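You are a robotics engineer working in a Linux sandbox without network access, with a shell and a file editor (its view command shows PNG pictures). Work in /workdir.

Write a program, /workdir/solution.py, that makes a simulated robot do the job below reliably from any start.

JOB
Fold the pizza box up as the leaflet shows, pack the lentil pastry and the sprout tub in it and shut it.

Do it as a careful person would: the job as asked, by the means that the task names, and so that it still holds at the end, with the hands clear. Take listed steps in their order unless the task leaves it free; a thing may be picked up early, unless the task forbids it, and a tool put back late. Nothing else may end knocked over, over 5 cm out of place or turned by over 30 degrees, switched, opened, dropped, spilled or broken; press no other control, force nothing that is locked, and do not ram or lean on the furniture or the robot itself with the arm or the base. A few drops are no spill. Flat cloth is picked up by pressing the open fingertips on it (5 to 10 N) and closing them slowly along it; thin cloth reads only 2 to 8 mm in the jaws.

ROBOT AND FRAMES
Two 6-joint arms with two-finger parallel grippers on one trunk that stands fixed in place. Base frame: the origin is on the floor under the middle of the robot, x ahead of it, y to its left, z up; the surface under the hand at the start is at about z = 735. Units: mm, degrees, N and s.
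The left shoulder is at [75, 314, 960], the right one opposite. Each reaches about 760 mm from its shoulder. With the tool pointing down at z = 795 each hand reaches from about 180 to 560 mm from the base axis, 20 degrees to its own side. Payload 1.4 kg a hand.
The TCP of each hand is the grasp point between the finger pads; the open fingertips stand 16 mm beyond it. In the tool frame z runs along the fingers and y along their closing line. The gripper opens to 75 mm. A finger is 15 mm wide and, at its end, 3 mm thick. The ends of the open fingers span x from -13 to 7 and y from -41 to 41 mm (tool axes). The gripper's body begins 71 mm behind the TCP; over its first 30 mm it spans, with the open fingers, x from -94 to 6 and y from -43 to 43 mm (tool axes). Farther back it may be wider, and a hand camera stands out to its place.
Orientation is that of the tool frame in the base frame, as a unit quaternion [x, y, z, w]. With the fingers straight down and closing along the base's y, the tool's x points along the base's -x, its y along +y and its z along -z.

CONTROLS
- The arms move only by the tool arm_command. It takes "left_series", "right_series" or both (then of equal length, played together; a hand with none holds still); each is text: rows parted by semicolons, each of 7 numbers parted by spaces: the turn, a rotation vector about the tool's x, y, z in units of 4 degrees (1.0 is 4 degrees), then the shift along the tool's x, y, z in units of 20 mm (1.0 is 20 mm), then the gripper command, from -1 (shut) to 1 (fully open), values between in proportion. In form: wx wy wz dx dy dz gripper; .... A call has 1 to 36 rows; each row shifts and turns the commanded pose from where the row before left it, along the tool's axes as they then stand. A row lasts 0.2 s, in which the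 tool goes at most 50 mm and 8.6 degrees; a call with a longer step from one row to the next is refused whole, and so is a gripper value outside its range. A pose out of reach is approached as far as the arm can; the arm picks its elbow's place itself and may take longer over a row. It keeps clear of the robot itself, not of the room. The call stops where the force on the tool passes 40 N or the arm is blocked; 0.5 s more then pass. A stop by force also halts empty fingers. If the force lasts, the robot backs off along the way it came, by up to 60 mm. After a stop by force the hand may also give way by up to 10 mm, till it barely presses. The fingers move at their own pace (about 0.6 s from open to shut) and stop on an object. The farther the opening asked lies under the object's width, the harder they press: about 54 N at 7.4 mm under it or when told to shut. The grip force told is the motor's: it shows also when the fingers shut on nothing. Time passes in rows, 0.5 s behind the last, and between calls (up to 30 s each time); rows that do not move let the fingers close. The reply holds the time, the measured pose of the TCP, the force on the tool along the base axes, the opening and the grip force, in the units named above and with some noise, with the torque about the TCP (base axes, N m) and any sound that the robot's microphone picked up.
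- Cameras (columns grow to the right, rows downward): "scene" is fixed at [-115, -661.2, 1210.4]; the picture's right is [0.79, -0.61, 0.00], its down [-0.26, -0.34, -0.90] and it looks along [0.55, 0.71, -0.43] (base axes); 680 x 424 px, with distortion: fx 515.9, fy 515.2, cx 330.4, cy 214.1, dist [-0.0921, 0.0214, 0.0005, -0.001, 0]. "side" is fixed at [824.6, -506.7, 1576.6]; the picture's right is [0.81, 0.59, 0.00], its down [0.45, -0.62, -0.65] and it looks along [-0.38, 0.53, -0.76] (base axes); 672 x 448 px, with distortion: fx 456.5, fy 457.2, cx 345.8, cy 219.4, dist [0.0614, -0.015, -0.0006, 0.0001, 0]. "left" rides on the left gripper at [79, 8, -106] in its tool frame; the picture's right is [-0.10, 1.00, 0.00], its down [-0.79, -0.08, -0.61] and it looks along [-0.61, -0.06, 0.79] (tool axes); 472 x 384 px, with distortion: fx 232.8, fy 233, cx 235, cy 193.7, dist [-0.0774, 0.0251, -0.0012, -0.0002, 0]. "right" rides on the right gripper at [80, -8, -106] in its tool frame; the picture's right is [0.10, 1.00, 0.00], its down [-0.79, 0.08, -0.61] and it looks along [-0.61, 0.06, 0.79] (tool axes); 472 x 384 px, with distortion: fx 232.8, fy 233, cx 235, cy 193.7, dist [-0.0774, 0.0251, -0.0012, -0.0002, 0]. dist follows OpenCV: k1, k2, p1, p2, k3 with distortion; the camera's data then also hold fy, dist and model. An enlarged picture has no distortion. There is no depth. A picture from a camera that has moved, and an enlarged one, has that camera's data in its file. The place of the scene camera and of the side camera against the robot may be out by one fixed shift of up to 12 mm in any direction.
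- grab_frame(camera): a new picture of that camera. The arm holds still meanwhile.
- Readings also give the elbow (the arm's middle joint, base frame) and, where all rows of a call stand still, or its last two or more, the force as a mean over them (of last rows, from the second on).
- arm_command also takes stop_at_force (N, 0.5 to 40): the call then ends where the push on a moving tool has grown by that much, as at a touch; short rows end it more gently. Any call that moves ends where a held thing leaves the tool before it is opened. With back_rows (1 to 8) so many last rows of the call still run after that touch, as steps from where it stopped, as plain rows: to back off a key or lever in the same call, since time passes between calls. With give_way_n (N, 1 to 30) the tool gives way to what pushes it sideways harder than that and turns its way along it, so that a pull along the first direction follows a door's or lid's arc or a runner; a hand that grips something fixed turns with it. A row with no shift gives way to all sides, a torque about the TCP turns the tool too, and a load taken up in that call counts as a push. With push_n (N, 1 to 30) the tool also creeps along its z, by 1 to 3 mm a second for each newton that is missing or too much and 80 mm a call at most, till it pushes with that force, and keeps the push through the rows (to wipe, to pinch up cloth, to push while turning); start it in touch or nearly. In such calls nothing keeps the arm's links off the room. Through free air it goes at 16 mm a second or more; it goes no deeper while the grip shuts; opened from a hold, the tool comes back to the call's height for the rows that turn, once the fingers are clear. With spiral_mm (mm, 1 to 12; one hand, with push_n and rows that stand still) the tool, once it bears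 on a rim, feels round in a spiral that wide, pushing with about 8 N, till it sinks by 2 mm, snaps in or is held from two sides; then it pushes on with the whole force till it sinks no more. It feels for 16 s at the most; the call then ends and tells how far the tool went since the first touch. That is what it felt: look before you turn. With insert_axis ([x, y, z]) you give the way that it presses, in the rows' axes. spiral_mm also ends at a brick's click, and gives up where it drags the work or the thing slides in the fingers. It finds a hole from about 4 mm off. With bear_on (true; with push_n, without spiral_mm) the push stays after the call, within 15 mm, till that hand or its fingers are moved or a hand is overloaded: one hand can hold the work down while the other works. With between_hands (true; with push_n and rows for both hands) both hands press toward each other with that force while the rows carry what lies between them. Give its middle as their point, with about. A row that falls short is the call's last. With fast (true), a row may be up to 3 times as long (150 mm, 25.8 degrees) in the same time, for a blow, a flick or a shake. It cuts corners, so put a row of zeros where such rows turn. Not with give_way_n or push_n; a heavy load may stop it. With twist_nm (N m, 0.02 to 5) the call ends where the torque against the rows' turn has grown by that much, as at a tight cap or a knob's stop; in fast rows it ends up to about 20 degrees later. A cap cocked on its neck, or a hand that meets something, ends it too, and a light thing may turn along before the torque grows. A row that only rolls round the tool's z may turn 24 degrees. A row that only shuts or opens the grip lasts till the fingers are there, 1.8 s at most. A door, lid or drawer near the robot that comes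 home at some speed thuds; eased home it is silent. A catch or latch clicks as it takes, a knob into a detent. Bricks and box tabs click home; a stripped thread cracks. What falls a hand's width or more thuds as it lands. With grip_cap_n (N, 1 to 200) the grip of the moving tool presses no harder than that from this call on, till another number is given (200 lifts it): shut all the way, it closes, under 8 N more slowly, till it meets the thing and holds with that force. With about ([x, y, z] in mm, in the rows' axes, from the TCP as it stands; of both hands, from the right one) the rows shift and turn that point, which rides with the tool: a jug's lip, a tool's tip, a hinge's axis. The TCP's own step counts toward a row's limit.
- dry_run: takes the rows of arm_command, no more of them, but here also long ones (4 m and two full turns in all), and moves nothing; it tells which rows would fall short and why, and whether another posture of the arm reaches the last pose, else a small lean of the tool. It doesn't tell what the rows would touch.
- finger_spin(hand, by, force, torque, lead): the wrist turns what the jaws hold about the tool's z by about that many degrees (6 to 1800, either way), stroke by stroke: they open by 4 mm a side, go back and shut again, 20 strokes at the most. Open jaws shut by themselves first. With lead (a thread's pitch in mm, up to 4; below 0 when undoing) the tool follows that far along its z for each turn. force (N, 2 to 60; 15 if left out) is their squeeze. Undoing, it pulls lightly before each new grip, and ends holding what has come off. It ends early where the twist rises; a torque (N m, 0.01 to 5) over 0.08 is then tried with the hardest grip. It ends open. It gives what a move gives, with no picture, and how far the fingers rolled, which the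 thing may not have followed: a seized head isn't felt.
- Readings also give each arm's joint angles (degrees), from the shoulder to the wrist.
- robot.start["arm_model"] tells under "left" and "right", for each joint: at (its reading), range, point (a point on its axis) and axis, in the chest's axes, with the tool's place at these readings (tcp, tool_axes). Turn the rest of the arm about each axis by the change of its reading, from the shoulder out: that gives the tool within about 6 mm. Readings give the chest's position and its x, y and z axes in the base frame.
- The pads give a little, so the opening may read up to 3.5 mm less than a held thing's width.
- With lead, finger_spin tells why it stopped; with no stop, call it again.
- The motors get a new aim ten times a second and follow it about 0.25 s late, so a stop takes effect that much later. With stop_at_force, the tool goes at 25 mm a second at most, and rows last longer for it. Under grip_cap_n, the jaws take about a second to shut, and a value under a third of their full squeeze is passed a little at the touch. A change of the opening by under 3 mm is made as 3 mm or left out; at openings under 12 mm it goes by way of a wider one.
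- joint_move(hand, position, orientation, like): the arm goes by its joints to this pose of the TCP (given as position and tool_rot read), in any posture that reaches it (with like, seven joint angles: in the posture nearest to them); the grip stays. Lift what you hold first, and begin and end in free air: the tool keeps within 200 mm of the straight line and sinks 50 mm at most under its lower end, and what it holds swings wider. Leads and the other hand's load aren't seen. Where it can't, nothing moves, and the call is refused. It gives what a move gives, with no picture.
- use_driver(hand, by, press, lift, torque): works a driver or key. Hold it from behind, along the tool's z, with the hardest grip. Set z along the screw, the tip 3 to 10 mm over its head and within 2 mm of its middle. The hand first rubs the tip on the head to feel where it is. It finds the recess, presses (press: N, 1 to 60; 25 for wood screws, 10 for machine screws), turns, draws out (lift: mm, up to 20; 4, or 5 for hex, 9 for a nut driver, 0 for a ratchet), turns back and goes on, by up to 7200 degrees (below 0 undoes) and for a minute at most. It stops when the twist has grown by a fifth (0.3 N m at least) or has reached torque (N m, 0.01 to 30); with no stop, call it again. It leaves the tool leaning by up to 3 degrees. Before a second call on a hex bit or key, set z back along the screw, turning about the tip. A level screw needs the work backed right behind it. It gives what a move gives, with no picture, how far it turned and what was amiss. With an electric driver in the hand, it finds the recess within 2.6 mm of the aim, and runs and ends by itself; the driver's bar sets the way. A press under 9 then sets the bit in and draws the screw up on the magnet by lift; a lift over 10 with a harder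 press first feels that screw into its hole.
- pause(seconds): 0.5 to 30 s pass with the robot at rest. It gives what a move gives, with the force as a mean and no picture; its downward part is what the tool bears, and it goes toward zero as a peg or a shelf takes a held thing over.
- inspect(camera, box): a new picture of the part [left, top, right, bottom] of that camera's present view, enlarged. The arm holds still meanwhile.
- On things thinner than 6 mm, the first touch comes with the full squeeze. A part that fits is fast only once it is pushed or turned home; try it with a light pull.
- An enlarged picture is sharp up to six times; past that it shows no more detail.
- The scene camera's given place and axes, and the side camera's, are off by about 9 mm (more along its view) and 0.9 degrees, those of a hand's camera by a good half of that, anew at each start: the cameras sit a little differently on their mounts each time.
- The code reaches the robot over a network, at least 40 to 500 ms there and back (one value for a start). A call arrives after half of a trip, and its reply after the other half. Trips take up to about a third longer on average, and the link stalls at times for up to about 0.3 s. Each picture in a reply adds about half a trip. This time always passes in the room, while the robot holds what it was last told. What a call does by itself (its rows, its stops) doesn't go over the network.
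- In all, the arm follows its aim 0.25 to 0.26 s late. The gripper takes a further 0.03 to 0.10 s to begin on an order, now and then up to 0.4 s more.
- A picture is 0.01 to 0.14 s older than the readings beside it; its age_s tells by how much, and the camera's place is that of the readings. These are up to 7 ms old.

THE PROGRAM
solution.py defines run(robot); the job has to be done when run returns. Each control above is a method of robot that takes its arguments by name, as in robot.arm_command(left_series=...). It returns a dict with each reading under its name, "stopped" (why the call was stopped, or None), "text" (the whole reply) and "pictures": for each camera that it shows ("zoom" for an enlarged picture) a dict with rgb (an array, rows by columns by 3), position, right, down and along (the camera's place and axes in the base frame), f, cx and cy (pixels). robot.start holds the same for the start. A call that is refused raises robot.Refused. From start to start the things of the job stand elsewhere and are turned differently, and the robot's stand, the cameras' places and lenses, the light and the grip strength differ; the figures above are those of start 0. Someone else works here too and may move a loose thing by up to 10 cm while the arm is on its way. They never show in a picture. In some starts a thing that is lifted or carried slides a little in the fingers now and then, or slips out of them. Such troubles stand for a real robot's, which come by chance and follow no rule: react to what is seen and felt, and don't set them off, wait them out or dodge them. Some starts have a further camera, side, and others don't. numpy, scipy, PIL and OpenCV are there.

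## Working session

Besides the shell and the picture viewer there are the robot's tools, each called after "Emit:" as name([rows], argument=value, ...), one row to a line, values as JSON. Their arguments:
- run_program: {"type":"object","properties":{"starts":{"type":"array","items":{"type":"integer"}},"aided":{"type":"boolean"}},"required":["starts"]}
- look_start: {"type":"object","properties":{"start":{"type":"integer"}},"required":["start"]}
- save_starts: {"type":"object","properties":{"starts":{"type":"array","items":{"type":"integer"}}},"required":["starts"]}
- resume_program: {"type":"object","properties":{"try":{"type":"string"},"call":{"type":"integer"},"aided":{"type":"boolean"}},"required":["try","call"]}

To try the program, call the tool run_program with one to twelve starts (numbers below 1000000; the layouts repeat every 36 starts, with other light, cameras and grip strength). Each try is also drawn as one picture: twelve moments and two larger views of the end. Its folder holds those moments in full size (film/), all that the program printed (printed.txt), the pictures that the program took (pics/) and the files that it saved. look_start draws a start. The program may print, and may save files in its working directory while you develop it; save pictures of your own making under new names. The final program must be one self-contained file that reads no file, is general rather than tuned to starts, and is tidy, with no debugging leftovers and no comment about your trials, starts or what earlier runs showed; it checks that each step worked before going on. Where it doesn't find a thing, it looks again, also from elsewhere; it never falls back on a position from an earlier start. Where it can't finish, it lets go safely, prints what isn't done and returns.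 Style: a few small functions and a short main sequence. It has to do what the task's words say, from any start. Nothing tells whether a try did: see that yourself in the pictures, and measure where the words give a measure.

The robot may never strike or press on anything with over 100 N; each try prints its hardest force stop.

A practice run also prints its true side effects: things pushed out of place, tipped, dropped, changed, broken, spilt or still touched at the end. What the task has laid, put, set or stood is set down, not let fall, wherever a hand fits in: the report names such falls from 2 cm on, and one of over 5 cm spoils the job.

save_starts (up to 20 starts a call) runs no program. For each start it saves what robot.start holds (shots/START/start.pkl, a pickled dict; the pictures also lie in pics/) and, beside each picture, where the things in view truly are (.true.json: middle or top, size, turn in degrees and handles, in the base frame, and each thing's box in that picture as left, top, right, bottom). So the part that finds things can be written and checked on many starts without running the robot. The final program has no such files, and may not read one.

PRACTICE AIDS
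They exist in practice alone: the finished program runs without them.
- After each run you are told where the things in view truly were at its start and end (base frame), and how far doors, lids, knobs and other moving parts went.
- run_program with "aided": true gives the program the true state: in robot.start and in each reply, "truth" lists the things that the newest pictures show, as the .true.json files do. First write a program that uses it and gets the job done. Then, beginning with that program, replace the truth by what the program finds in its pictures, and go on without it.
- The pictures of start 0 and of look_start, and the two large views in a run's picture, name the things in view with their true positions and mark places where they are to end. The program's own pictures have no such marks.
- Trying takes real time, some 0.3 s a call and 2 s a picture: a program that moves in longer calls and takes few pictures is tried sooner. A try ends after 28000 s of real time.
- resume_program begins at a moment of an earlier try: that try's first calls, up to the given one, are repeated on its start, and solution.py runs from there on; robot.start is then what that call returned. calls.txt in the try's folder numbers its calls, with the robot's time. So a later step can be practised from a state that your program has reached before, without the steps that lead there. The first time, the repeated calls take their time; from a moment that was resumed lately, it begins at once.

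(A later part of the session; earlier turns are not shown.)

```bash
cd /workdir; ls; ls dev src; wc -l src/* dev/dlib.py dev/pinch.py; cat src/a_geo.py
```

```text
__pycache__
dev
pics
runs
shots
solution.py
src
start0
dev:
007_start10.pkl
007_start4.pkl
dlib.py
e1.py
e10.py
e11.py
e12.py
e2.py
e3.py
e4.py
e5.py
e6.py
e7.py
e8.py
e9.py
fkfit.py
geo.py
go.sh
lay.py
lib0.py
log.sh
m.png
m_left.png
m_right.png
m_scene.png
m_side.png
mk.sh
mock.py
mont.py
pinch.py
probe.py
probefit.py
rect.py
st.py
state.py
summ.py
t1.py
t2.py
t3.py
t4.py
top.py
v0.py

src:
a_geo.py
b_kin.py
c_belief.py
d_vision.py
e_fit.py
f_rig.py
   99 src/a_geo.py
   49 src/b_kin.py
   92 src/c_belief.py
   53 src/d_vision.py
  116 src/e_fit.py
   90 src/f_rig.py
  116 dev/dlib.py
   42 dev/pinch.py
  657 total
import cv2
import numpy as np
from scipy.ndimage import map_coordinates
from scipy.spatial.transform import Rotation

X, Y, Z = np.eye(3)
HANDS = ("left", "right")
OTHER = {"left": "right", "right": "left"}


# ---------------------------------------------------------------- geometry

def unit(v):
    v = np.asarray(v, float)
    return v / np.linalg.norm(v, axis=-1, keepdims=True)


def turn(axis, degrees):
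    return Rotation.from_rotvec(unit(axis) * np.radians(degrees)).as_matrix()


def rotvec(R):
    return np.degrees(Rotation.from_matrix(R).as_rotvec())


def from_rotvec(degrees):
    return Rotation.from_rotvec(np.radians(degrees)).as_matrix()


def pose(R=np.eye(3), p=(0, 0, 0)):
    T = np.eye(4)
    T[:3, :3], T[:3, 3] = R, p
    return T


def inv(T):
    return pose(T[:3, :3].T, -T[:3, :3].T @ T[:3, 3])


def apply(T, points):
    return np.asarray(points, float) @ T[:3, :3].T + T[:3, 3]


def about(point, R):
    return pose(R, point - R @ np.asarray(point, float))


# ---------------------------------------------------------------- the blank
# Box frame: origin under the middle of the base, x to the far side wall, y to the front wall.

CARD = 2.8
SIDE_X, END_Y, EAR_Y, WALL = 86.5, 91.5, 88.3, 48.2
WING_X, WING, LID, FLAP = 82.0, 40.0, 173.0, 39.8
NEAR, FAR = -1, 1
SIDE = {NEAR: "near", FAR: "far"}


def blank_panels():
    """name -> parent, a point on its crease, the way it extends from there, its flat outline."""
    def both(half):
        return half + [(-x, y) for x, y in half[::-1]]

    top, lid = END_Y + WALL, -END_Y - WALL
    panels = {
        "base": (None, (0, 0), Y, both([(SIDE_X, -END_Y), (SIDE_X, END_Y)])),
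        "front": ("base", (0, END_Y), Y, both([(87.7, END_Y), (87.7, top)])),
        "top": ("front", (0, top), Y, both([(84.3, top), (84.3, 146.4)])),
        "inner": ("top", (0, 146.4), Y, both([(84.3, 146.4), (81.5, 191.7), (66, 191.7), (63.5, 194.3),
                                              (33, 194.3), (30.5, 191.7)])),
        "back": ("base", (0, -END_Y), -Y, both([(87.3, -END_Y), (87.3, lid)])),
        "lid": ("back", (0, lid), -Y, both([(83.3, lid), (83.3, lid - LID)])),
        "flap": ("lid", (0, lid - LID), -Y, both([(77, lid - LID), (65.5, lid - LID - FLAP)])),
    }
    for s, side in SIDE.items():
        def mirrored(outline):
            return [(s * x, y) for x, y in outline]

        edge = SIDE_X + WALL
        panels[side] = ("base", (s * SIDE_X, 0), s * X,
                        mirrored([(SIDE_X, -EAR_Y), (edge, -EAR_Y), (edge, EAR_Y), (SIDE_X, EAR_Y)]))
        for e, end, tip in ((1, "front", 147.2), (-1, "back", 142.7)):
            outline = [(132.7, EAR_Y), (132.7, tip - 20), (122.5, tip), (90.2, tip), (90.2, EAR_Y)]
            panels[f"{side} {end} ear"] = (side, (0, e * EAR_Y), e * Y, mirrored([(x, e * y) for x, y in outline]))
        panels[f"{side} wing"] = ("lid", (s * WING_X, 0), s * X, mirrored([
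            (WING_X, -305.5), (122.2, -290.7), (122.2, -189.6), (114.5, -174), (106.5, -161.5), (98.5, -153),
            (89.5, -147.3), (WING_X, -146)]))
    return panels


PANELS = blank_panels()


def panel_poses(angles):
    """Where each panel's flat outline goes, in the box frame, when the creases stand at these angles."""
    poses = {"base": np.eye(4)}
    for name, (parent, point, way, _) in PANELS.items():
        if parent:
            poses[name] = poses[parent] @ about((*point, CARD / 2), turn(np.cross(way, Z), angles.get(name, 0)))
    return poses
```

```bash
cd /workdir; cat src/f_rig.py; cat dev/dlib.py; cat dev/pinch.py; cat dev/go.sh dev/log.sh dev/st.py
```

```text
# ---------------------------------------------------------------- moving

class Trouble(Exception):
    """The job can't go on."""


def between(A, B, share):
    w = rotvec(B[:3, :3] @ A[:3, :3].T)
    return pose(from_rotvec(w * share) @ A[:3, :3], A[:3, 3] + (B[:3, 3] - A[:3, 3]) * share)


def gap(A, B):
    """How far apart two poses are: mm, degrees."""
    return np.linalg.norm(B[:3, 3] - A[:3, 3]), np.linalg.norm(rotvec(A[:3, :3].T @ B[:3, :3]))


def in_steps(start, path, step):
    """The poses of a path, no more than `step` mm and 7 degrees apart."""
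    steps = []
    for A, B in zip([start] + path, path):
        mm, degrees = gap(A, B)
        count = max(1, int(np.ceil(max(mm / step, degrees / 7))))
        steps += [between(A, B, (i + 1) / count) for i in range(count)]
    return steps


class Rig:
    """The robot, with its newest readings and the poses that its hands were last told."""

    def __init__(self, robot):
        self.robot, self.now, self.belief = robot, robot.start, Belief()
        self.aim = {hand: tool_pose(self.now, hand) for hand in HANDS}
        self.opening = {hand: min(OPEN, self.now[hand + "_opening"]) for hand in HANDS}

    def tool(self, hand):
        """The hand's true pose in the base frame."""
        return self.belief.tool(hand, tool_pose(self.now, hand))

    def told(self, hand):
        return self.belief.tool(hand, self.aim[hand])

    def force(self, hand):
        return np.array(self.now[hand + "_force"])

    def rows(self, hand, poses, opening):
        """Rows that lead through these true poses; the hand's aim goes along."""
        rows = []
        for T in poses:
            read = self.belief.reading(hand, T)[0]
            D, self.aim[hand] = inv(self.aim[hand]) @ read, read
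            rows.append(" ".join(f"{v:.5f}" for v in (*rotvec(D[:3, :3]) / 4, *D[:3, 3] / 20, 2 * opening / OPEN - 1)))
        return ";".join(rows)

    def move(self, paths, step=30, opening=None, **options):
        """Lead one or both hands through lists of true poses. Returns why they were stopped, or None."""
        self.opening.update(opening or {})
        steps = {hand: in_steps(self.told(hand), list(path), step) for hand, path in paths.items()}
        count = max(map(len, steps.values()))
        for hand, poses in steps.items():
            if min(self.belief.reading(hand, T)[1] for T in poses) < -2:
                raise Trouble(f"the {hand} hand can't reach where it has to go")
            poses += poses[-1:] * (count - len(poses))
        for first in range(0, count, 36):
            series = {hand + "_series": self.rows(hand, poses[first:first + 36], self.opening[hand])
                      for hand, poses in steps.items()}
            self.now = self.robot.arm_command(**series, **options)
            if self.now["stopped"]:
                break
        if self.now["stopped"] or "push_n" in options:
            self.aim.update({hand: tool_pose(self.now, hand) for hand in paths})
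        return self.now["stopped"]

    def go(self, paths, step=30, opening=None):
        """Move through free air and make sure that the hands arrive."""
        for _ in range(4):
            stopped = self.move(paths, step, opening)
            off = {hand: gap(self.tool(hand), path[-1]) for hand, path in paths.items()}
            paths = {hand: paths[hand][-1:] for hand, (mm, degrees) in off.items() if mm > 2.2 or degrees > 1.2}
            if not paths:
                return
            self.aim.update({hand: tool_pose(self.now, hand) for hand in paths})
        if stopped or max(mm for mm, _ in off.values()) > 5:
            raise Trouble("a hand did not get where it has to go")

    def picture(self, camera, box=None):
        if box is None:
            return View(camera, self.robot.grab_frame(camera=camera)["pictures"][camera])
        return View(camera, self.robot.inspect(camera=camera, box=[int(v) for v in box])["pictures"]["zoom"])
# development helpers (appended to experiments)
import json, pickle, time
from PIL import Image
np.set_printoptions(precision=1,suppress=True,linewidth=200)
DOWN=np.diag([-1.,1,-1])
def read(r,h): return pose(Rotation.from_quat(r[h+'_tool_rot']).as_matrix(),r[h+'_position'])
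def drows(A,B,g,step=30,tn=7,n=None):
    D=inv(A)@B
    w=Rotation.from_matrix(D[:3,:3]).as_rotvec()
    n=n or max(1,int(np.ceil(max(np.linalg.norm(D[:3,3])/step,np.degrees(np.linalg.norm(w))/tn))))
    return [list(np.degrees(w/n)/4)+list(Rotation.from_rotvec(w*i/n).as_matrix().T@D[:3,3]/n/20)+[g] for i in range(n)]
def txt(rs): return '; '.join(' '.join(f'{v:.5f}' for v in r) for r in rs)
NAMES={'pizza box right side':'near','pizza box left side':'far','pizza box right front ear':'near front ear','pizza box left front ear':'far front ear','pizza box right back ear':'near back ear','pizza box left back ear':'far back ear','pizza box front wall':'front','pizza box wall top':'top','pizza box inner wall':'inner','pizza box back wall':'back','pizza box lid':'lid','pizza box lid flap':'flap','pizza box right lid wing':'near wing','pizza box left lid wing':'far wing'}
def truth(r):
    T={t['name']:t for t in r.get('truth') or []}
    out={NAMES[k]:t['now'] for k,t in T.items() if k in NAMES}
    b=T.get('pizza box')
    box=None
    if b: box=[b['centre'][0],b['centre'][1],(b['yaw']%360)-180,b['centre'][2],b['tilt']]
    return box,out
def overlay(belief,view,sc=1):
    poses,seen,points,out,along,free=edge_points(belief,view)
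    im=cv2.resize(np.uint8(view.rgb),None,fx=sc,fy=sc,interpolation=cv2.INTER_CUBIC)
    for p in view.pixels(apply(seen,points[free])): cv2.circle(im,tuple(np.round((p+.5)*sc-.5).astype(int)),1 if sc>1 else 0,(255,0,0),-1)
    return im
def tool_at(rig,p,z,x,tip=(0,0,16)):
    """true pose: tool point `tip` at box point p, fingers along z, camera side toward x (box frame)"""
    z=unit(z); x=unit(np.asarray(x,float)-z*(z@x))
    R=np.column_stack([x,np.cross(z,x),z])
    return rig.belief.box()@pose(R,np.asarray(p,float)-R@tip)
def zoom(rig,cam,p,mm=150):
    v=rig.fixed[cam]
    P=apply(inv(rig.belief.camera(v))@rig.belief.box(),p); uv=v.pixels(P); h=mm*v.focal[0]/P[2]
    b=[max(0,uv[0]-h),max(0,uv[1]-h*.63),min(v.size[0],uv[0]+h),min(v.size[1],uv[1]+h*.63)]
    r=rig.robot.inspect(camera=cam,box=[int(x) for x in b]); return r
def show(rig,tag,p=(0,0,20),mm=170,cams=('scene','side')):
    A={};box=None
    for cam in cams:
        r=zoom(rig,cam,p,mm); b,a=truth(r); A.update(a); box=b or box
    print(tag,'box',box,{k:round(v) for k,v in A.items() if abs(v)>=.5}); return box,A
def where(rig,h,tag='',tip=(0,0,16)):
    B=inv(rig.belief.box())
    print('  ',tag,h,'tip',apply(B@rig.tool(h),tip),'told',apply(B@rig.told(h),tip),'F',B[:3,:3]@rig.force(h),'open',rig.now[h+'_opening'],rig.now['stopped'] or '',[l for l in rig.now['text'].split('\n') if 'sound' in l or 'heard' in l] or '')
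def save(rig,name):
    fx={c:dict(position=v.pose[:3,3],right=v.pose[:3,0],down=v.pose[:3,1],along=v.pose[:3,2],f=v.focal[0],fy=v.focal[1],cx=v.centre[0],cy=v.centre[1],dist=v.dist,size=v.size) for c,v in rig.fixed.items()}
    extra={k:v for k,v in rig.__dict__.items() if k not in ('robot','now','belief','fixed')}
    pickle.dump((rig.belief.x,rig.belief.P,extra,fx),open(name+'.pkl','wb')); print('SAVED',name,'call',rig.robot.n+CALL0)
CALL0=0
def calibrate(rig):
    b=rig.belief; rig.fixed={c:View(c,p) for c,p in rig.robot.start['pictures'].items() if c not in HANDS}
    box,_=truth(rig.robot.start); b.expect('box',box[:3],[.5,.5,.4])
    for h in ('right','left'):
        home=rig.tool(h); sg=1 if h=='right' else -1
        for k,(p,z,x) in enumerate((((-30,-40*sg,140),(0,0,-1),(-1,-.5*sg,0)),((-20,-40*sg,90),(.3,.3*sg,-1),(-1,.3*sg,0)),((-30,-30*sg,110),(-.2,.3*sg,-1),(-.3,-sg,0)))):
            rig.go({h:[leaned(rig,h,tool_at(rig,p,z,x))]})
            if k==0: print(find_mount(rig,h),b[h+' mount'])
            b.expect(h+' slack',0,SLACK); pre=rig.tool(h)
            v=rig.picture(h); res,i=fit_box(b,v,(40,30,24,24,16,12,8,5,3,3))
            print(h,(res<1.2).sum(),len(res),gap(pre,rig.tool(h)),b[h+' joints'],b[h+' base'],b[h+' slack'])
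        rig.go({h:[park(rig,h)]})
import builtins
_LOG=open('log.txt','w')
def print(*a,**k): builtins.print(*a,**k,file=_LOG,flush=True)
def leaned(rig,h,T,room=6,tip=(0,0,16)):
    p=apply(T,tip); ax=np.cross(unit((p-arm_base(h)[1])*(1,1,0)),Z)
    for a in range(0,60,2):
        U=about(p,turn(ax,a))@T
        if rig.belief.reading(h,U)[1]>=room: return U
    raise Trouble('no lean')

def park(rig,h):
    sg=1 if h=='right' else -1
    return pose(DOWN,(330,-sg*330,930))
class Spy:
    def __init__(s,robot): s.r=robot; s.start=robot.start; s.Refused=robot.Refused; s.n=0; s.f=open('spy.txt','w'); s.raw=open('raw.pkl','wb'); s.rig=None
    def __getattr__(s,name):
        def f(**kw):
            s.n+=1; r=getattr(s.r,name)(**kw)
            keep=[l for l in r['text'].split('\n') if not l.startswith(('chest','left_','right_','t:','left joints','right joints'))]
            builtins.print(s.n,name,{k:(v.count(';')+1 if k.endswith('series') else v) for k,v in kw.items()},r.get('t'),[(h[0],r[h+'_position'],r[h+'_force'],r[h+'_opening']) for h in HANDS if h+'_series' in kw and name!='dry_run'],keep if name not in ('grab_frame','inspect') else '',file=s.f,flush=True)
            keep=[l for l in keep if l and not l.startswith('stops so far')]
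            if name in ('arm_command','pause') and keep: print('   #',s.n,' | '.join(keep)[:200])
            if name=='arm_command' and s.rig is not None: pickle.dump((dict(s.rig.aim),{k:v for k,v in r.items() if k not in ('truth','pictures')},kw),s.raw); s.raw.flush()
            return r
        return f
def resume(robot):
    import base64,zlib
    rig=Rig(Spy(robot)); rig.belief.x,rig.belief.P,extra,fx=pickle.loads(zlib.decompress(base64.b64decode(STATE))); rig.__dict__.update(extra); rig.robot.rig=rig
    rig.fixed={c:View(c,{**d,'rgb':np.zeros((d['size'][1],d['size'][0],3),np.uint8)}) for c,d in fx.items()}
    return rig
def play(rig,h,seq,**kw):
    """seq of (pose, opening): one row each"""
    prev=[rig.told(h)]+[T for T,o in seq]
    seq=[(U,o) for P,(T,o) in zip(prev,seq) for U in in_steps(P,[T],40)]
    for first in range(0,len(seq),36):
        rows=';'.join(rig.rows(h,[T],o) for T,o in seq[first:first+36])
        rig.now=rig.robot.arm_command(**{h+'_series':rows},**kw); rig.opening[h]=seq[-1][1]
        if rig.now['stopped']:
            rig.aim[h]=tool_pose(rig.now,h); return rig.now['stopped']
def tips(rig,h,tag=''):
    B=inv(rig.belief.box()); o=rig.now[h+'_opening']; T=B@rig.tool(h)
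    print('  ',tag,h,apply(T,(0,-o/2,16)),apply(T,(0,o/2,16)),'o',o,'g',rig.now[h+'_grasp_force'],'F',(B[:3,:3]@rig.force(h)).round(),'lag',(apply(B@rig.told(h),(0,0,16))-apply(T,(0,0,16))).round())

def sync(rig,tag,p=(0,0,20),mm=250,cams=('scene',)):
    box,A=show(rig,tag,p,mm,cams)
    if box: rig.belief.expect('box',box[:3],[.5,.5,.4])
    for k,v in A.items(): rig.belief.expect(k,v,.1)
    return A

def clear(rig,poses):
    def row(A,B):
        D=inv(A)@B; return " ".join(f"{v:.5f}" for v in (*rotvec(D[:3,:3])/4,*D[:3,3]/20,1))
    S={}
    for h,path in poses.items():
        R=[rig.aim[h]]+[rig.belief.reading(h,T)[0] for T in path]; S[h+'_series']=';'.join(row(a,b) for a,b in zip(R,R[1:]))
    t=rig.robot.dry_run(**S)['text']; print('   dry',t[:130]); return 'in reach' in t
def crease_frame(rig,name,along):
    _,point,way,_=PANELS[name]
    return rig.belief.box()@pose(np.column_stack([way,np.cross(Z,way),Z]),np.array([*point,CARD])+np.abs(np.cross(Z,way))*along)
def planted(K,side,lean,a,depth,tilt,o,shift=0):
    """finger A a mm inside the crease; camera toward side*e2, fingers lean away from the camera"""
    R=turn(Y,-tilt)@turn(X,-side*lean)@np.column_stack([side*Y,side*X,-Z])
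    return K@pose(R,np.array([-a,shift,depth])-R@(0,-side*o/2,16))
def a_tip(rig,h,K,side):
    return apply(inv(K)@rig.tool(h),(0,-side*rig.now[h+'_opening']/2,16))
def noslip(a,th0,L=48.2):
    def E(th): return np.array([a+L*np.cos(np.radians(th)),L*np.sin(np.radians(th))-2.8])
    s=E(th0)[1]+ (2.0 if th0<3 else 0)
    out=[]
    for th in np.arange(th0,130,.5):
        e=E(th); o=np.sqrt(e@e-s*s); out.append((np.degrees(np.arctan2(e[1],e[0])-np.arctan2(s,o)),o))
    return np.array(out)
def stroke(rig,h,name,along,side,lean,tmax,cap,press=26,finish=None,a=21,L=48.2,step=4):
    K=crease_frame(rig,name,along); p=apply(inv(rig.belief.box())@K,(10,0,10))
    def T(*x): return planted(K,side,lean,*x)
    S=noslip(a,rig.belief[name][0],L); t,o0=S[0]; ow=min(75,o0+7)
    rig.go({h:[T(a,40,t,ow),T(a,9,t,ow)]},opening={h:ow}); dz=-press/2.2
    rig.move({h:[T(a,dz,t,ow)]},step=6); dz+=(rig.force(h)[2]-press)/2.2
    play(rig,h,[(T(a,dz,t,ow-2),0)]+[(T(a,dz,t,o0),0)]*4,grip_cap_n=7.5)
    def note(tag):
        print('  ',tag,'A',a_tip(rig,h,K,side),'o',rig.now[h+'_opening'],'g',rig.now[h+'_grasp_force'],'F',(K[:3,:3].T@rig.force(h)).round(),'dz %.0f'%dz,rig.now['stopped'] or '')
    note('closed %.1f'%o0)
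    play(rig,h,[(T(a,dz,t,rig.now[h+'_opening']),0)],grip_cap_n=cap)
    for t1 in np.linspace(t,tmax,int(np.ceil(tmax/step))+1)[1:]:
        dz+=(rig.force(h)[2]-press)/4-.04*press
        o=rig.now[h+'_opening']+np.interp(t1,*S.T)-np.interp(t,*S.T); t=t1
        play(rig,h,[(T(a,dz,t,o),0)]); note('tilt %d %.1f'%(t,np.interp(t,*S.T)))
        if rig.now[h+'_opening']<o-9 or rig.now['stopped']: break
    show(rig,'top',p,90,cams=('scene',))
    if finish:
        for k in range(6):
            o=rig.now[h+'_opening']; dz+=(rig.force(h)[2]-15)/4
            play(rig,h,[(T(a,dz,t,max(o-6,3)),0)],grip_cap_n=finish); note('finish'); show(rig,'   ',p,90,cams=('scene',))
            if rig.now[h+'_opening']<20 and rig.now[h+'_opening']>o-1: break
    o=rig.now[h+'_opening']; o1=min(75,o+(45 if finish else 14))
    play(rig,h,[(T(a,dz,t,o),min(o1,o+8)),(T(a,dz/2,t,o1),o1),(T(a,3,t,o1),o1),(T(a,10,t,o1),o1)])
    rig.move({h:[T(a,65 if finish else 15,t,o1)]})
    return sync(rig,'free',p,90)[name]
#!/bin/bash
# go.sh START files... : build and check in the mock
cd /workdir; n=$1; shift; dev/mk.sh "$@" && python3 dev/mock.py $n 2>&1 | tail -4
#!/bin/bash
cd /workdir; for d in $(ls -d runs/* | tail -${1:-1}); do echo $d; cut -c1-${2:-160} $d/log.txt; done
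"""st.py RUN NAME : write dev/state.py holding the saved belief, print the call number"""
import sys,re,base64,zlib,glob
run=glob.glob(f'/workdir/runs/{sys.argv[1]}*')[0]
n=re.findall(rf'SAVED {sys.argv[2]} call (\d+)',open(run+'/log.txt').read())[-1]
open('/workdir/dev/state.py','w').write(f"STATE={base64.b64encode(zlib.compress(open(f'{run}/{sys.argv[2]}.pkl','rb').read()))!r}\nCALL0={n}\n"); print(run,'call',n)
```

```bash
cd /workdir; cat src/b_kin.py src/c_belief.py src/d_vision.py src/e_fit.py; cat dev/e12.py; cat dev/mk.sh dev/mock.py
```

```text
# ---------------------------------------------------------------- the arms' geometry

TABLE = 735.0
LIMITS = np.array([[-148, 173], [-88, 118], [2, 175], [-88, 88], [2, 178], [-118, 118]], float)
UPPER_ARM, FOREARM, WRIST, TCP = 264.0, np.array([-60.0, 0, 245]), 74.0, np.array([44.0, 0, 166.3])
OPEN = 75.0
MOUNT = {"left": pose(turn(Z, 95.6) @ turn(X, -37.74), (79.5, 7.8, -107.4)),
         "right": pose(turn(Z, 84.4) @ turn(X, -37.74), (79.5, -7.8, -105.8))}


def arm_base(hand):
    sign = 1 if hand == "right" else -1
    return sign, np.array([60.0, -300 * sign, 960])


def arm_frames(hand, q):
    """The frames of the six joints and of the tool."""
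    sign, base = arm_base(hand)
    links = [pose(turn(Z, sign * q[0]), base), pose(turn(Y, q[1]), 20 * X), pose(turn(Y, q[2]), UPPER_ARM * Z),
             pose(turn(Y, q[3]), FOREARM), pose(turn(X, sign * (q[4] - 90)), WRIST * Z),
             pose(turn(Z, sign * q[5])), pose(p=TCP)]
    for i in range(1, len(links)):
        links[i] = links[i - 1] @ links[i]
    return links


def arm_joints(hand, tool):
    """The joint angles for a tool pose, and the room (degrees) left to their limits: below 0 is out of reach."""
    sign, base = arm_base(hand)
    wrist = apply(tool, -TCP) - base
    heading = np.degrees(np.arctan2(wrist[1], wrist[0]))
    R = turn(Z, -heading) @ tool[:3, :3]
    pitch, lean, roll = np.arctan2(R[0, 2], R[2, 2]), -np.arcsin(np.clip(R[1, 2], -1, 1)), np.arctan2(R[1, 0], R[1, 1])
    out, up = np.hypot(*wrist[:2]) - 20 - WRIST * np.sin(pitch), wrist[2] - WRIST * np.cos(pitch)
    fore = np.linalg.norm(FOREARM)
    cosine = (out ** 2 + up ** 2 - UPPER_ARM ** 2 - fore ** 2) / (2 * UPPER_ARM * fore)
    bend = np.arccos(np.clip(cosine, -1, 1))
    shoulder = np.arctan2(out, up) - np.arctan2(fore * np.sin(bend), UPPER_ARM + fore * np.cos(bend))
    elbow = bend + np.arctan2(-FOREARM[0], FOREARM[2])
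    q = np.degrees([0, shoulder, elbow, pitch % (2 * np.pi) - shoulder - elbow, sign * lean, sign * roll])
    q += [sign * heading, 0, 0, 0, 90, 0]
    stretch = (0.97 - cosine) * 100
    return q, min((q - LIMITS[:, 0]).min(), (LIMITS[:, 1] - q).min(), stretch)


def tool_pose(reply, hand):
    return pose(Rotation.from_quat(reply[hand + "_tool_rot"]).as_matrix(), reply[hand + "_position"])


# ---------------------------------------------------------------- what is known, and how well

CREASES = [name for name in PANELS if name != "base"]
SLACK = np.array([1.0, 1.0, 1.0, 0.3, 0.3, 0.3])


def nudge(x):
    return pose(from_rotvec(x[3:]), x[:3])


class Belief:
    """A Kalman filter over the box, its creases, the arms' reading errors and the cameras' mounts."""

    def __init__(self):
        spreads = {"box": [30, 30, 10], "creases": [0.05] * len(CREASES)}
        for camera in ("scene", "side"):
            spreads[camera] = [9, 9, 9, 0.8, 0.8, 0.8]
        for hand in HANDS:
            spreads[hand + " joints"] = [1.2, 1.5, 2, 3, 2, 3]
            spreads[hand + " base"] = [10, 8, 8]
            spreads[hand + " slack"] = SLACK
            spreads[hand + " mount"] = [5, 4, 5, 0.5, 0.5, 0.5]
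        ends = np.cumsum([len(s) for s in spreads.values()])
        self.at = {name: np.arange(end - len(s), end) for (name, s), end in zip(spreads.items(), ends)}
        self.at.update({name: self.at["creases"][i:i + 1] for i, name in enumerate(CREASES)})
        self.x = np.zeros(ends[-1])
        self.P = np.diag(np.concatenate(list(spreads.values())) ** 2.0)

    def __getitem__(self, name):
        return self.x[self.at[name]]

    def expect(self, name, value, spread):
        """Forget what was known of this part and take it to be `value`, give or take `spread`."""
        i = self.at[name]
        self.x[i] = value
        self.P[i, :] = self.P[:, i] = 0
        self.P[i, i] = np.square(spread)

    def loosen(self, name, spread):
        i = self.at[name]
        self.P[i, i] += np.square(spread)

    def spread(self, name):
        return np.sqrt(np.diag(self.P)[self.at[name]])

    def box(self):
        x, y, yaw = self["box"]
        return pose(turn(Z, yaw), (x, y, TABLE))

    def angles(self):
        return dict(zip(CREASES, self["creases"]))

    def tool(self, hand, read):
        """Where the tool truly is when it reads like this."""
        q = arm_joints(hand, read)[0]
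        T = arm_frames(hand, q + self[hand + " joints"])[-1]
        slack = self[hand + " slack"]
        return pose(from_rotvec(slack[3:]) @ T[:3, :3], T[:3, 3] + self[hand + " base"] + slack[:3])

    def reading(self, hand, tool):
        """What the tool has to read to be truly at this pose, and the room to the joints' limits there."""
        slack = self[hand + " slack"]
        T = pose(from_rotvec(-slack[3:]) @ tool[:3, :3], tool[:3, 3] - self[hand + " base"] - slack[:3])
        q, room = arm_joints(hand, T)
        read = arm_frames(hand, q - self[hand + " joints"])[-1]
        return read, min(room, arm_joints(hand, read)[1])

    def camera(self, view):
        if view.name not in HANDS:
            return view.pose @ nudge(self[view.name])
        return self.tool(view.name, view.pose @ inv(MOUNT[view.name])) @ self.mount(view.name)

    def mount(self, hand):
        return MOUNT[hand] @ nudge(self[hand + " mount"])

    def slopes(self, f, names):
        """The slopes of f() along the named parts of the state."""
        here = f()
        J = np.zeros((len(here), len(self.x)))
        for i in np.concatenate([self.at[name] for name in names]):
            self.x[i] += 0.01
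            J[:, i] = (f() - here) / 0.01
            self.x[i] -= 0.01
        return J

    def correct(self, J, miss, noise):
        K = self.P @ J.T @ np.linalg.inv(J @ self.P @ J.T + np.eye(len(miss)) * np.square(noise))
        self.x += K @ miss
        self.P -= K @ J @ self.P
        self.P = (self.P + self.P.T) / 2


# ---------------------------------------------------------------- pictures

class View:
    """One picture with its camera's data."""

    def __init__(self, name, picture):
        self.name = name
        self.rgb = cv2.GaussianBlur(picture["rgb"].astype(np.float32), (0, 0), 0.7)
        self.size = np.array(self.rgb.shape[1::-1])
        axes = np.column_stack([picture[k] for k in ("right", "down", "along")])
        self.pose = pose(Rotation.from_matrix(axes).as_matrix(), picture["position"])
        self.focal = np.array([picture["f"], picture.get("fy", picture["f"])])
        self.centre = np.array([picture["cx"], picture["cy"]])
        self.dist = np.array(picture.get("dist", np.zeros(5)), float)

    def pixels(self, points):
        """Where points, given in the camera's frame, fall in the picture."""
        n = points[..., :2] / np.maximum(points[..., 2:], 1e-3)
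        x, y = n[..., :1], n[..., 1:]
        r2 = np.minimum(x * x + y * y, 3.0)
        k1, k2, p1, p2, k3 = self.dist
        skew = np.concatenate([2 * p1 * x * y + p2 * (r2 + 2 * x * x), p1 * (r2 + 2 * y * y) + 2 * p2 * x * y], -1)
        return (n * (1 + k1 * r2 + k2 * r2 ** 2 + k3 * r2 ** 3) + skew) * self.focal + self.centre

    def shows(self, points, border=3):
        uv = self.pixels(points)
        return (points[..., 2] > 15) & (uv >= border).all(-1) & (uv < self.size - border).all(-1)

    def colours(self, uv):
        uv = uv.astype(np.float32)
        return cv2.remap(self.rgb, uv[..., 0], uv[..., 1], cv2.INTER_LINEAR, borderMode=cv2.BORDER_REPLICATE)


def outline_samples(step=5.0):
    """Points along the cut edges of the blank: panel, place, outward way."""
    outlines = [np.float32(panel[3]) for panel in PANELS.values()]
    found = []
    for k, outline in enumerate(outlines):
        for a, b in zip(outline, np.roll(outline, -1, 0)):
            out = np.sign(cv2.contourArea(outline, True)) * unit(b - a)[::-1] * (1, -1)
            count = int(np.linalg.norm(b - a) / step)
            for p in (a + (b - a) * (i + 0.5) / count for i in range(count)):
                if all(cv2.pointPolygonTest(o, tuple(map(float, p + out)), False) < 0 for o in outlines):
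                    found.append((k, *p, *out))
    for x in np.r_[-63:-30:5, 33:66:5]:
        found += [(0, x, 82.3, 0, 1), (0, x, 87.0, 0, -1)]
    found = np.array(found)
    return found[:, 0].astype(int), found[:, 1:3], found[:, 3:]


EDGE_PANEL, EDGE_POINT, EDGE_OUT = outline_samples()


# ---------------------------------------------------------------- fitting the box to a picture

FINGERTIPS = np.array([[5.7, -40.0, 16.5], [5.7, 40.0, 16.5]])
HULLS = [cv2.convexHull(np.float32(panel[3]))[:, 0].astype(float) for panel in PANELS.values()]


def lineage(name):
    return [] if name == "base" else [name] + lineage(PANELS[name][0])


CARRIES = np.array([[crease in lineage(name) for crease in CREASES] for name in PANELS])


def card_hits(poses, eye, points):
    """For each panel and each ray from the eye through a point: how far along the ray (1 is the point) they meet."""
    hits = np.full((len(poses), len(points)), np.inf)
    for k, (T, hull) in enumerate(zip(poses, HULLS)):
        a, b = apply(inv(T), eye), apply(inv(T), points)
        share = (CARD / 2 - a[2]) / (b[:, 2] - a[2] + 1e-9)
        p = a[:2] + share[:, None] * (b[:, :2] - a[:2])
        sides, to = np.roll(hull, -1, 0) - hull, p[:, None] - hull
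        inside = (sides[:, 0] * to[..., 1] - sides[:, 1] * to[..., 0] >= 0).all(1)
        hits[k, inside & (share > 0)] = share[inside & (share > 0)]
    return hits


def edge_points(belief, view):
    """The card's edge points in the camera's frame, with their outward ways, and which of them are in view."""
    poses = np.array(list(panel_poses(belief.angles()).values()))
    seen = inv(belief.camera(view)) @ belief.box()
    eye = inv(seen)[:3, 3]
    T = poses[EDGE_PANEL]
    normal, out = T[:, :3, 2], np.einsum("nij,nj->ni", T[:, :3, :2], EDGE_OUT)
    middle = np.einsum("nij,nj->ni", T[:, :3, :2], EDGE_POINT) + T[:, :3, 3] + normal * CARD / 2
    points = middle + normal * np.sign(((eye - middle) * normal).sum(1, keepdims=True)) * CARD / 2
    hits = card_hits(poses, eye, points)
    hits[EDGE_PANEL, np.arange(len(points))] = np.inf
    free = (hits.min(0) > 1) & view.shows(apply(seen, points))
    return poses, seen, points, out, np.cross(out, normal), free


def fit_box(belief, view, reach=(24, 24, 16, 12, 8, 5, 3, 3)):
    """Correct the belief so that the card's edges lie on those of the picture."""
    x0, P0 = belief.x.copy(), belief.P.copy()
    parts = ["box"] + [name for name in belief.at if name.startswith(view.name)]
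    miss, J, step, i = np.zeros(0), np.zeros((0, len(x0))), np.zeros(len(x0)), np.zeros(0, int)
    for far in reach:
        poses, seen, points, out, along, free = edge_points(belief, view)
        if free.sum() < 10:
            break
        i = np.flatnonzero(free)
        uv = view.pixels(apply(seen, points[i]))
        slope = np.stack([view.pixels(apply(seen, points[i] + d * 0.01)) - uv for d in np.eye(3)], -1) / 0.01
        across = unit(np.einsum("nij,nj->ni", slope, along[i]))[:, ::-1] * (1, -1)
        across *= np.sign((np.einsum("nij,nj->ni", slope, out[i]) * across).sum(1, keepdims=True))
        pull = np.einsum("ni,nij->nj", across, slope)
        offsets = np.arange(-far - 1, far + 1.01, 0.5)
        colour = view.colours(uv[:, None] + across[:, None] * offsets[:, None])
        blue = colour[..., 2]
        score = (blue[:, :-4] - blue[:, 4:]) / (blue[:, :-4] + 20)
        black = colour.max(-1) < 45
        wide = cv2.dilate(cv2.erode(black.astype(np.uint8), np.ones((1, min(13, 2 * far)))), np.ones((1, 25)))
        score[wide[:, 2:-2] > 0] = 0
        offsets = offsets[2:-2]
        k = np.clip(np.argmax(score * np.exp(-0.5 * (offsets / far) ** 2), 1), 1, len(offsets) - 2)
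        a, b, c = (score[np.arange(len(i)), k + d] for d in (-1, 0, 1))
        miss = offsets[k] + 0.5 * np.clip(0.5 * (a - c) / np.minimum(a - 2 * b + c, -1e-6), -1, 1)
        good = b > 0.12

        def moved():
            D = inv(seen) @ inv(belief.camera(view)) @ belief.box()
            return np.r_[D[:3, 3], np.radians(rotvec(D[:3, :3]))]

        J = np.c_[pull, np.cross(points[i], pull)] @ belief.slopes(moved, parts)
        for j, name in enumerate(CREASES):
            _, point, way, _ = PANELS[name]
            swing = np.cross(poses[j + 1, :3, :3] @ np.cross(way, Z), points[i] - apply(poses[j + 1], (*point, CARD / 2)))
            J[:, belief.at[name][0]] = np.radians((swing * pull).sum(1)) * CARRIES[EDGE_PANEL[i], j]
        J, miss, i = J[good], miss[good], i[good]
        miss, step = miss + J @ (belief.x - x0), belief.x - x0
        for round_ in range(10):
            left = miss - J @ step
            weight = 1 / (1 + (left / max(0.7, far * 0.6 * 0.75 ** round_)) ** 2) ** 2 / max(1.5, far) ** 2
            P = np.linalg.solve(np.eye(len(x0)) + P0 @ (J.T * weight) @ J, P0)
            step = P @ J.T @ (weight * miss)
        belief.x, belief.P = x0 + step, (P + P.T) / 2
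    return np.abs(miss - J @ step), i


def fingertip(view, near, half):
    """The top of the dark finger that stands near this pixel, or None."""
    corner = np.maximum(np.round(near).astype(int) - half, 0)
    patch = view.rgb[corner[1]:corner[1] + 2 * half, corner[0]:corner[0] + 2 * half].mean(-1)
    dark, light = np.percentile(patch, 5), np.median(patch[:half // 2])
    blobs = cv2.connectedComponents(np.uint8(patch < (dark + light) / 2))[1]
    finger = np.bincount(blobs[-1], minlength=2)[1:].argmax() + 1
    rows, columns = np.nonzero(blobs == finger)
    if light < dark + 35 or len(rows) < 20 or rows.min() == 0:
        return None
    return corner + (columns[rows < rows.min() + half / 12].mean(), rows.min() - 0.5)


def find_mount(rig, hand):
    """Learn how the hand's camera sits from where it shows the open fingertips."""
    view, belief = rig.picture(hand, (125, 90, 345, 255)), rig.belief

    def expected():
        return view.pixels(apply(inv(belief.mount(hand)), FINGERTIPS)).ravel()

    tips = [fingertip(view, near, 60) for near in expected().reshape(2, 2)]
    if any(tip is None for tip in tips):
        return False
    belief.correct(belief.slopes(expected, [hand + " mount"]), np.ravel(tips) - expected(), 1.0)
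    return True
def run(robot):
    rig=resume(robot); b=rig.belief
    sync(rig,'start')
    stroke(rig,'right','near',-10,1,20,40,9,finish=15,step=5)
    save(rig,'near')
    rig.go({'right':[tool_at(rig,(0,-10,100),(0,0,-1),(0,-1,0))]},opening={'right':75})
    stroke(rig,'right','far',-30,-1,20,18,14)
    save(rig,'far1')
    stroke(rig,'right','far',-30,-1,20,45,9,finish=15,step=5)
    save(rig,'far')
#!/bin/bash
# mk.sh experiment.py : library + experiment -> solution.py
cd /workdir; cat src/[a-y]_*.py dev/dlib.py "$@" > solution.py; python3 -m py_compile solution.py
"""kinematic mock: python3 dev/mock.py START  (runs solution.py; pictures are blank)"""
import sys,os,pickle,json,glob,runpy,numpy as np
from scipy.spatial.transform import Rotation as Rot
class Mock:
    class Refused(Exception): pass
    def __init__(s,n,G,start=None):
        s.G=G; s.start=start or pickle.load(open(f'/workdir/shots/{n}/start.pkl','rb'))
        if start is None: s.start['truth']=[t for f in glob.glob(f'/workdir/shots/{n}/pics/*.true.json') for t in json.load(open(f))['things']]
        s.first=pickle.load(open(f'/workdir/shots/{n}/start.pkl','rb'))
        s.T={h:G['tool_pose'](s.start,h) for h in ('left','right')}; s.o={h:75. for h in s.T}; s.n=0; s.t=0; s.trace=[]
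    def reply(s):
        r=dict(stopped=None,text='',pictures={},t=s.t,truth=[])
        for h,T in s.T.items():
            r[h+'_position']=T[:3,3].tolist(); r[h+'_tool_rot']=Rot.from_matrix(T[:3,:3]).as_quat().tolist(); r[h+'_force']=[0,0,0]; r[h+'_moment']=[0,0,0]; r[h+'_opening']=s.o[h]; r[h+'_grasp_force']=0
        return r
    def arm_command(s,left_series=None,right_series=None,**kw):
        s.n+=1
        S={h:[list(map(float,r.split())) for r in t.split(';')] for h,t in (('left',left_series),('right',right_series)) if t}
        assert len({len(v) for v in S.values()})==1
        n=len(list(S.values())[0]); assert n<=36; s.t+=n*.2+.7
        for i in range(n):
            for h,R in S.items():
                r=np.array(R[i]); assert abs(r[6])<=1 and np.linalg.norm(r[:3])*4<=8.6 and np.linalg.norm(r[3:6])*20<=50,r
                s.T[h]=s.T[h]@s.G['pose'](s.G['from_rotvec'](r[:3]*4),r[3:6]*20); s.o[h]=(r[6]+1)*37.5
            s.trace.append((s.n,dict(s.T),dict(s.o)))
        return s.reply()
    def dry_run(s,**kw): s.n+=1; return dict(text='every row is in reach',stopped=None)
    def pause(s,seconds): s.n+=1; s.t+=seconds; return s.reply()
    def pic(s,c):
        p=dict(s.first['pictures'][c]); p['rgb']=np.full_like(p['rgb'],128)
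        if c in s.T:
            C=s.T[c]@s.G['MOUNT'][c]; p.update(position=C[:3,3],right=C[:3,0],down=C[:3,1],along=C[:3,2])
        return p
    def grab_frame(s,camera): s.n+=1; return dict(pictures={camera:s.pic(camera)},text='',stopped=None,truth=s.start['truth'])
    def inspect(s,camera,box): s.n+=1; return dict(pictures={'zoom':s.pic(camera)},text='',stopped=None,truth=s.start['truth'])
if __name__=='__main__':
    os.makedirs('/tmp/mock',exist_ok=True); os.chdir('/tmp/mock')
    G=runpy.run_path('/workdir/solution.py'); G['run'].__globals__['MOCK']=True
    m=Mock(int(sys.argv[1]),G)
    if 'STATE' in G:
        import zlib,base64
        ex=pickle.loads(zlib.decompress(base64.b64decode(G['STATE'])))[2]; m.T=dict(ex['aim']); m.o=dict(ex['opening']); m.start.update({k:v for k,v in m.reply().items() if k not in('truth','pictures')})
    if 1: G['run'](m); print('mock ok',m.n,'calls',round(m.t),'s')
```

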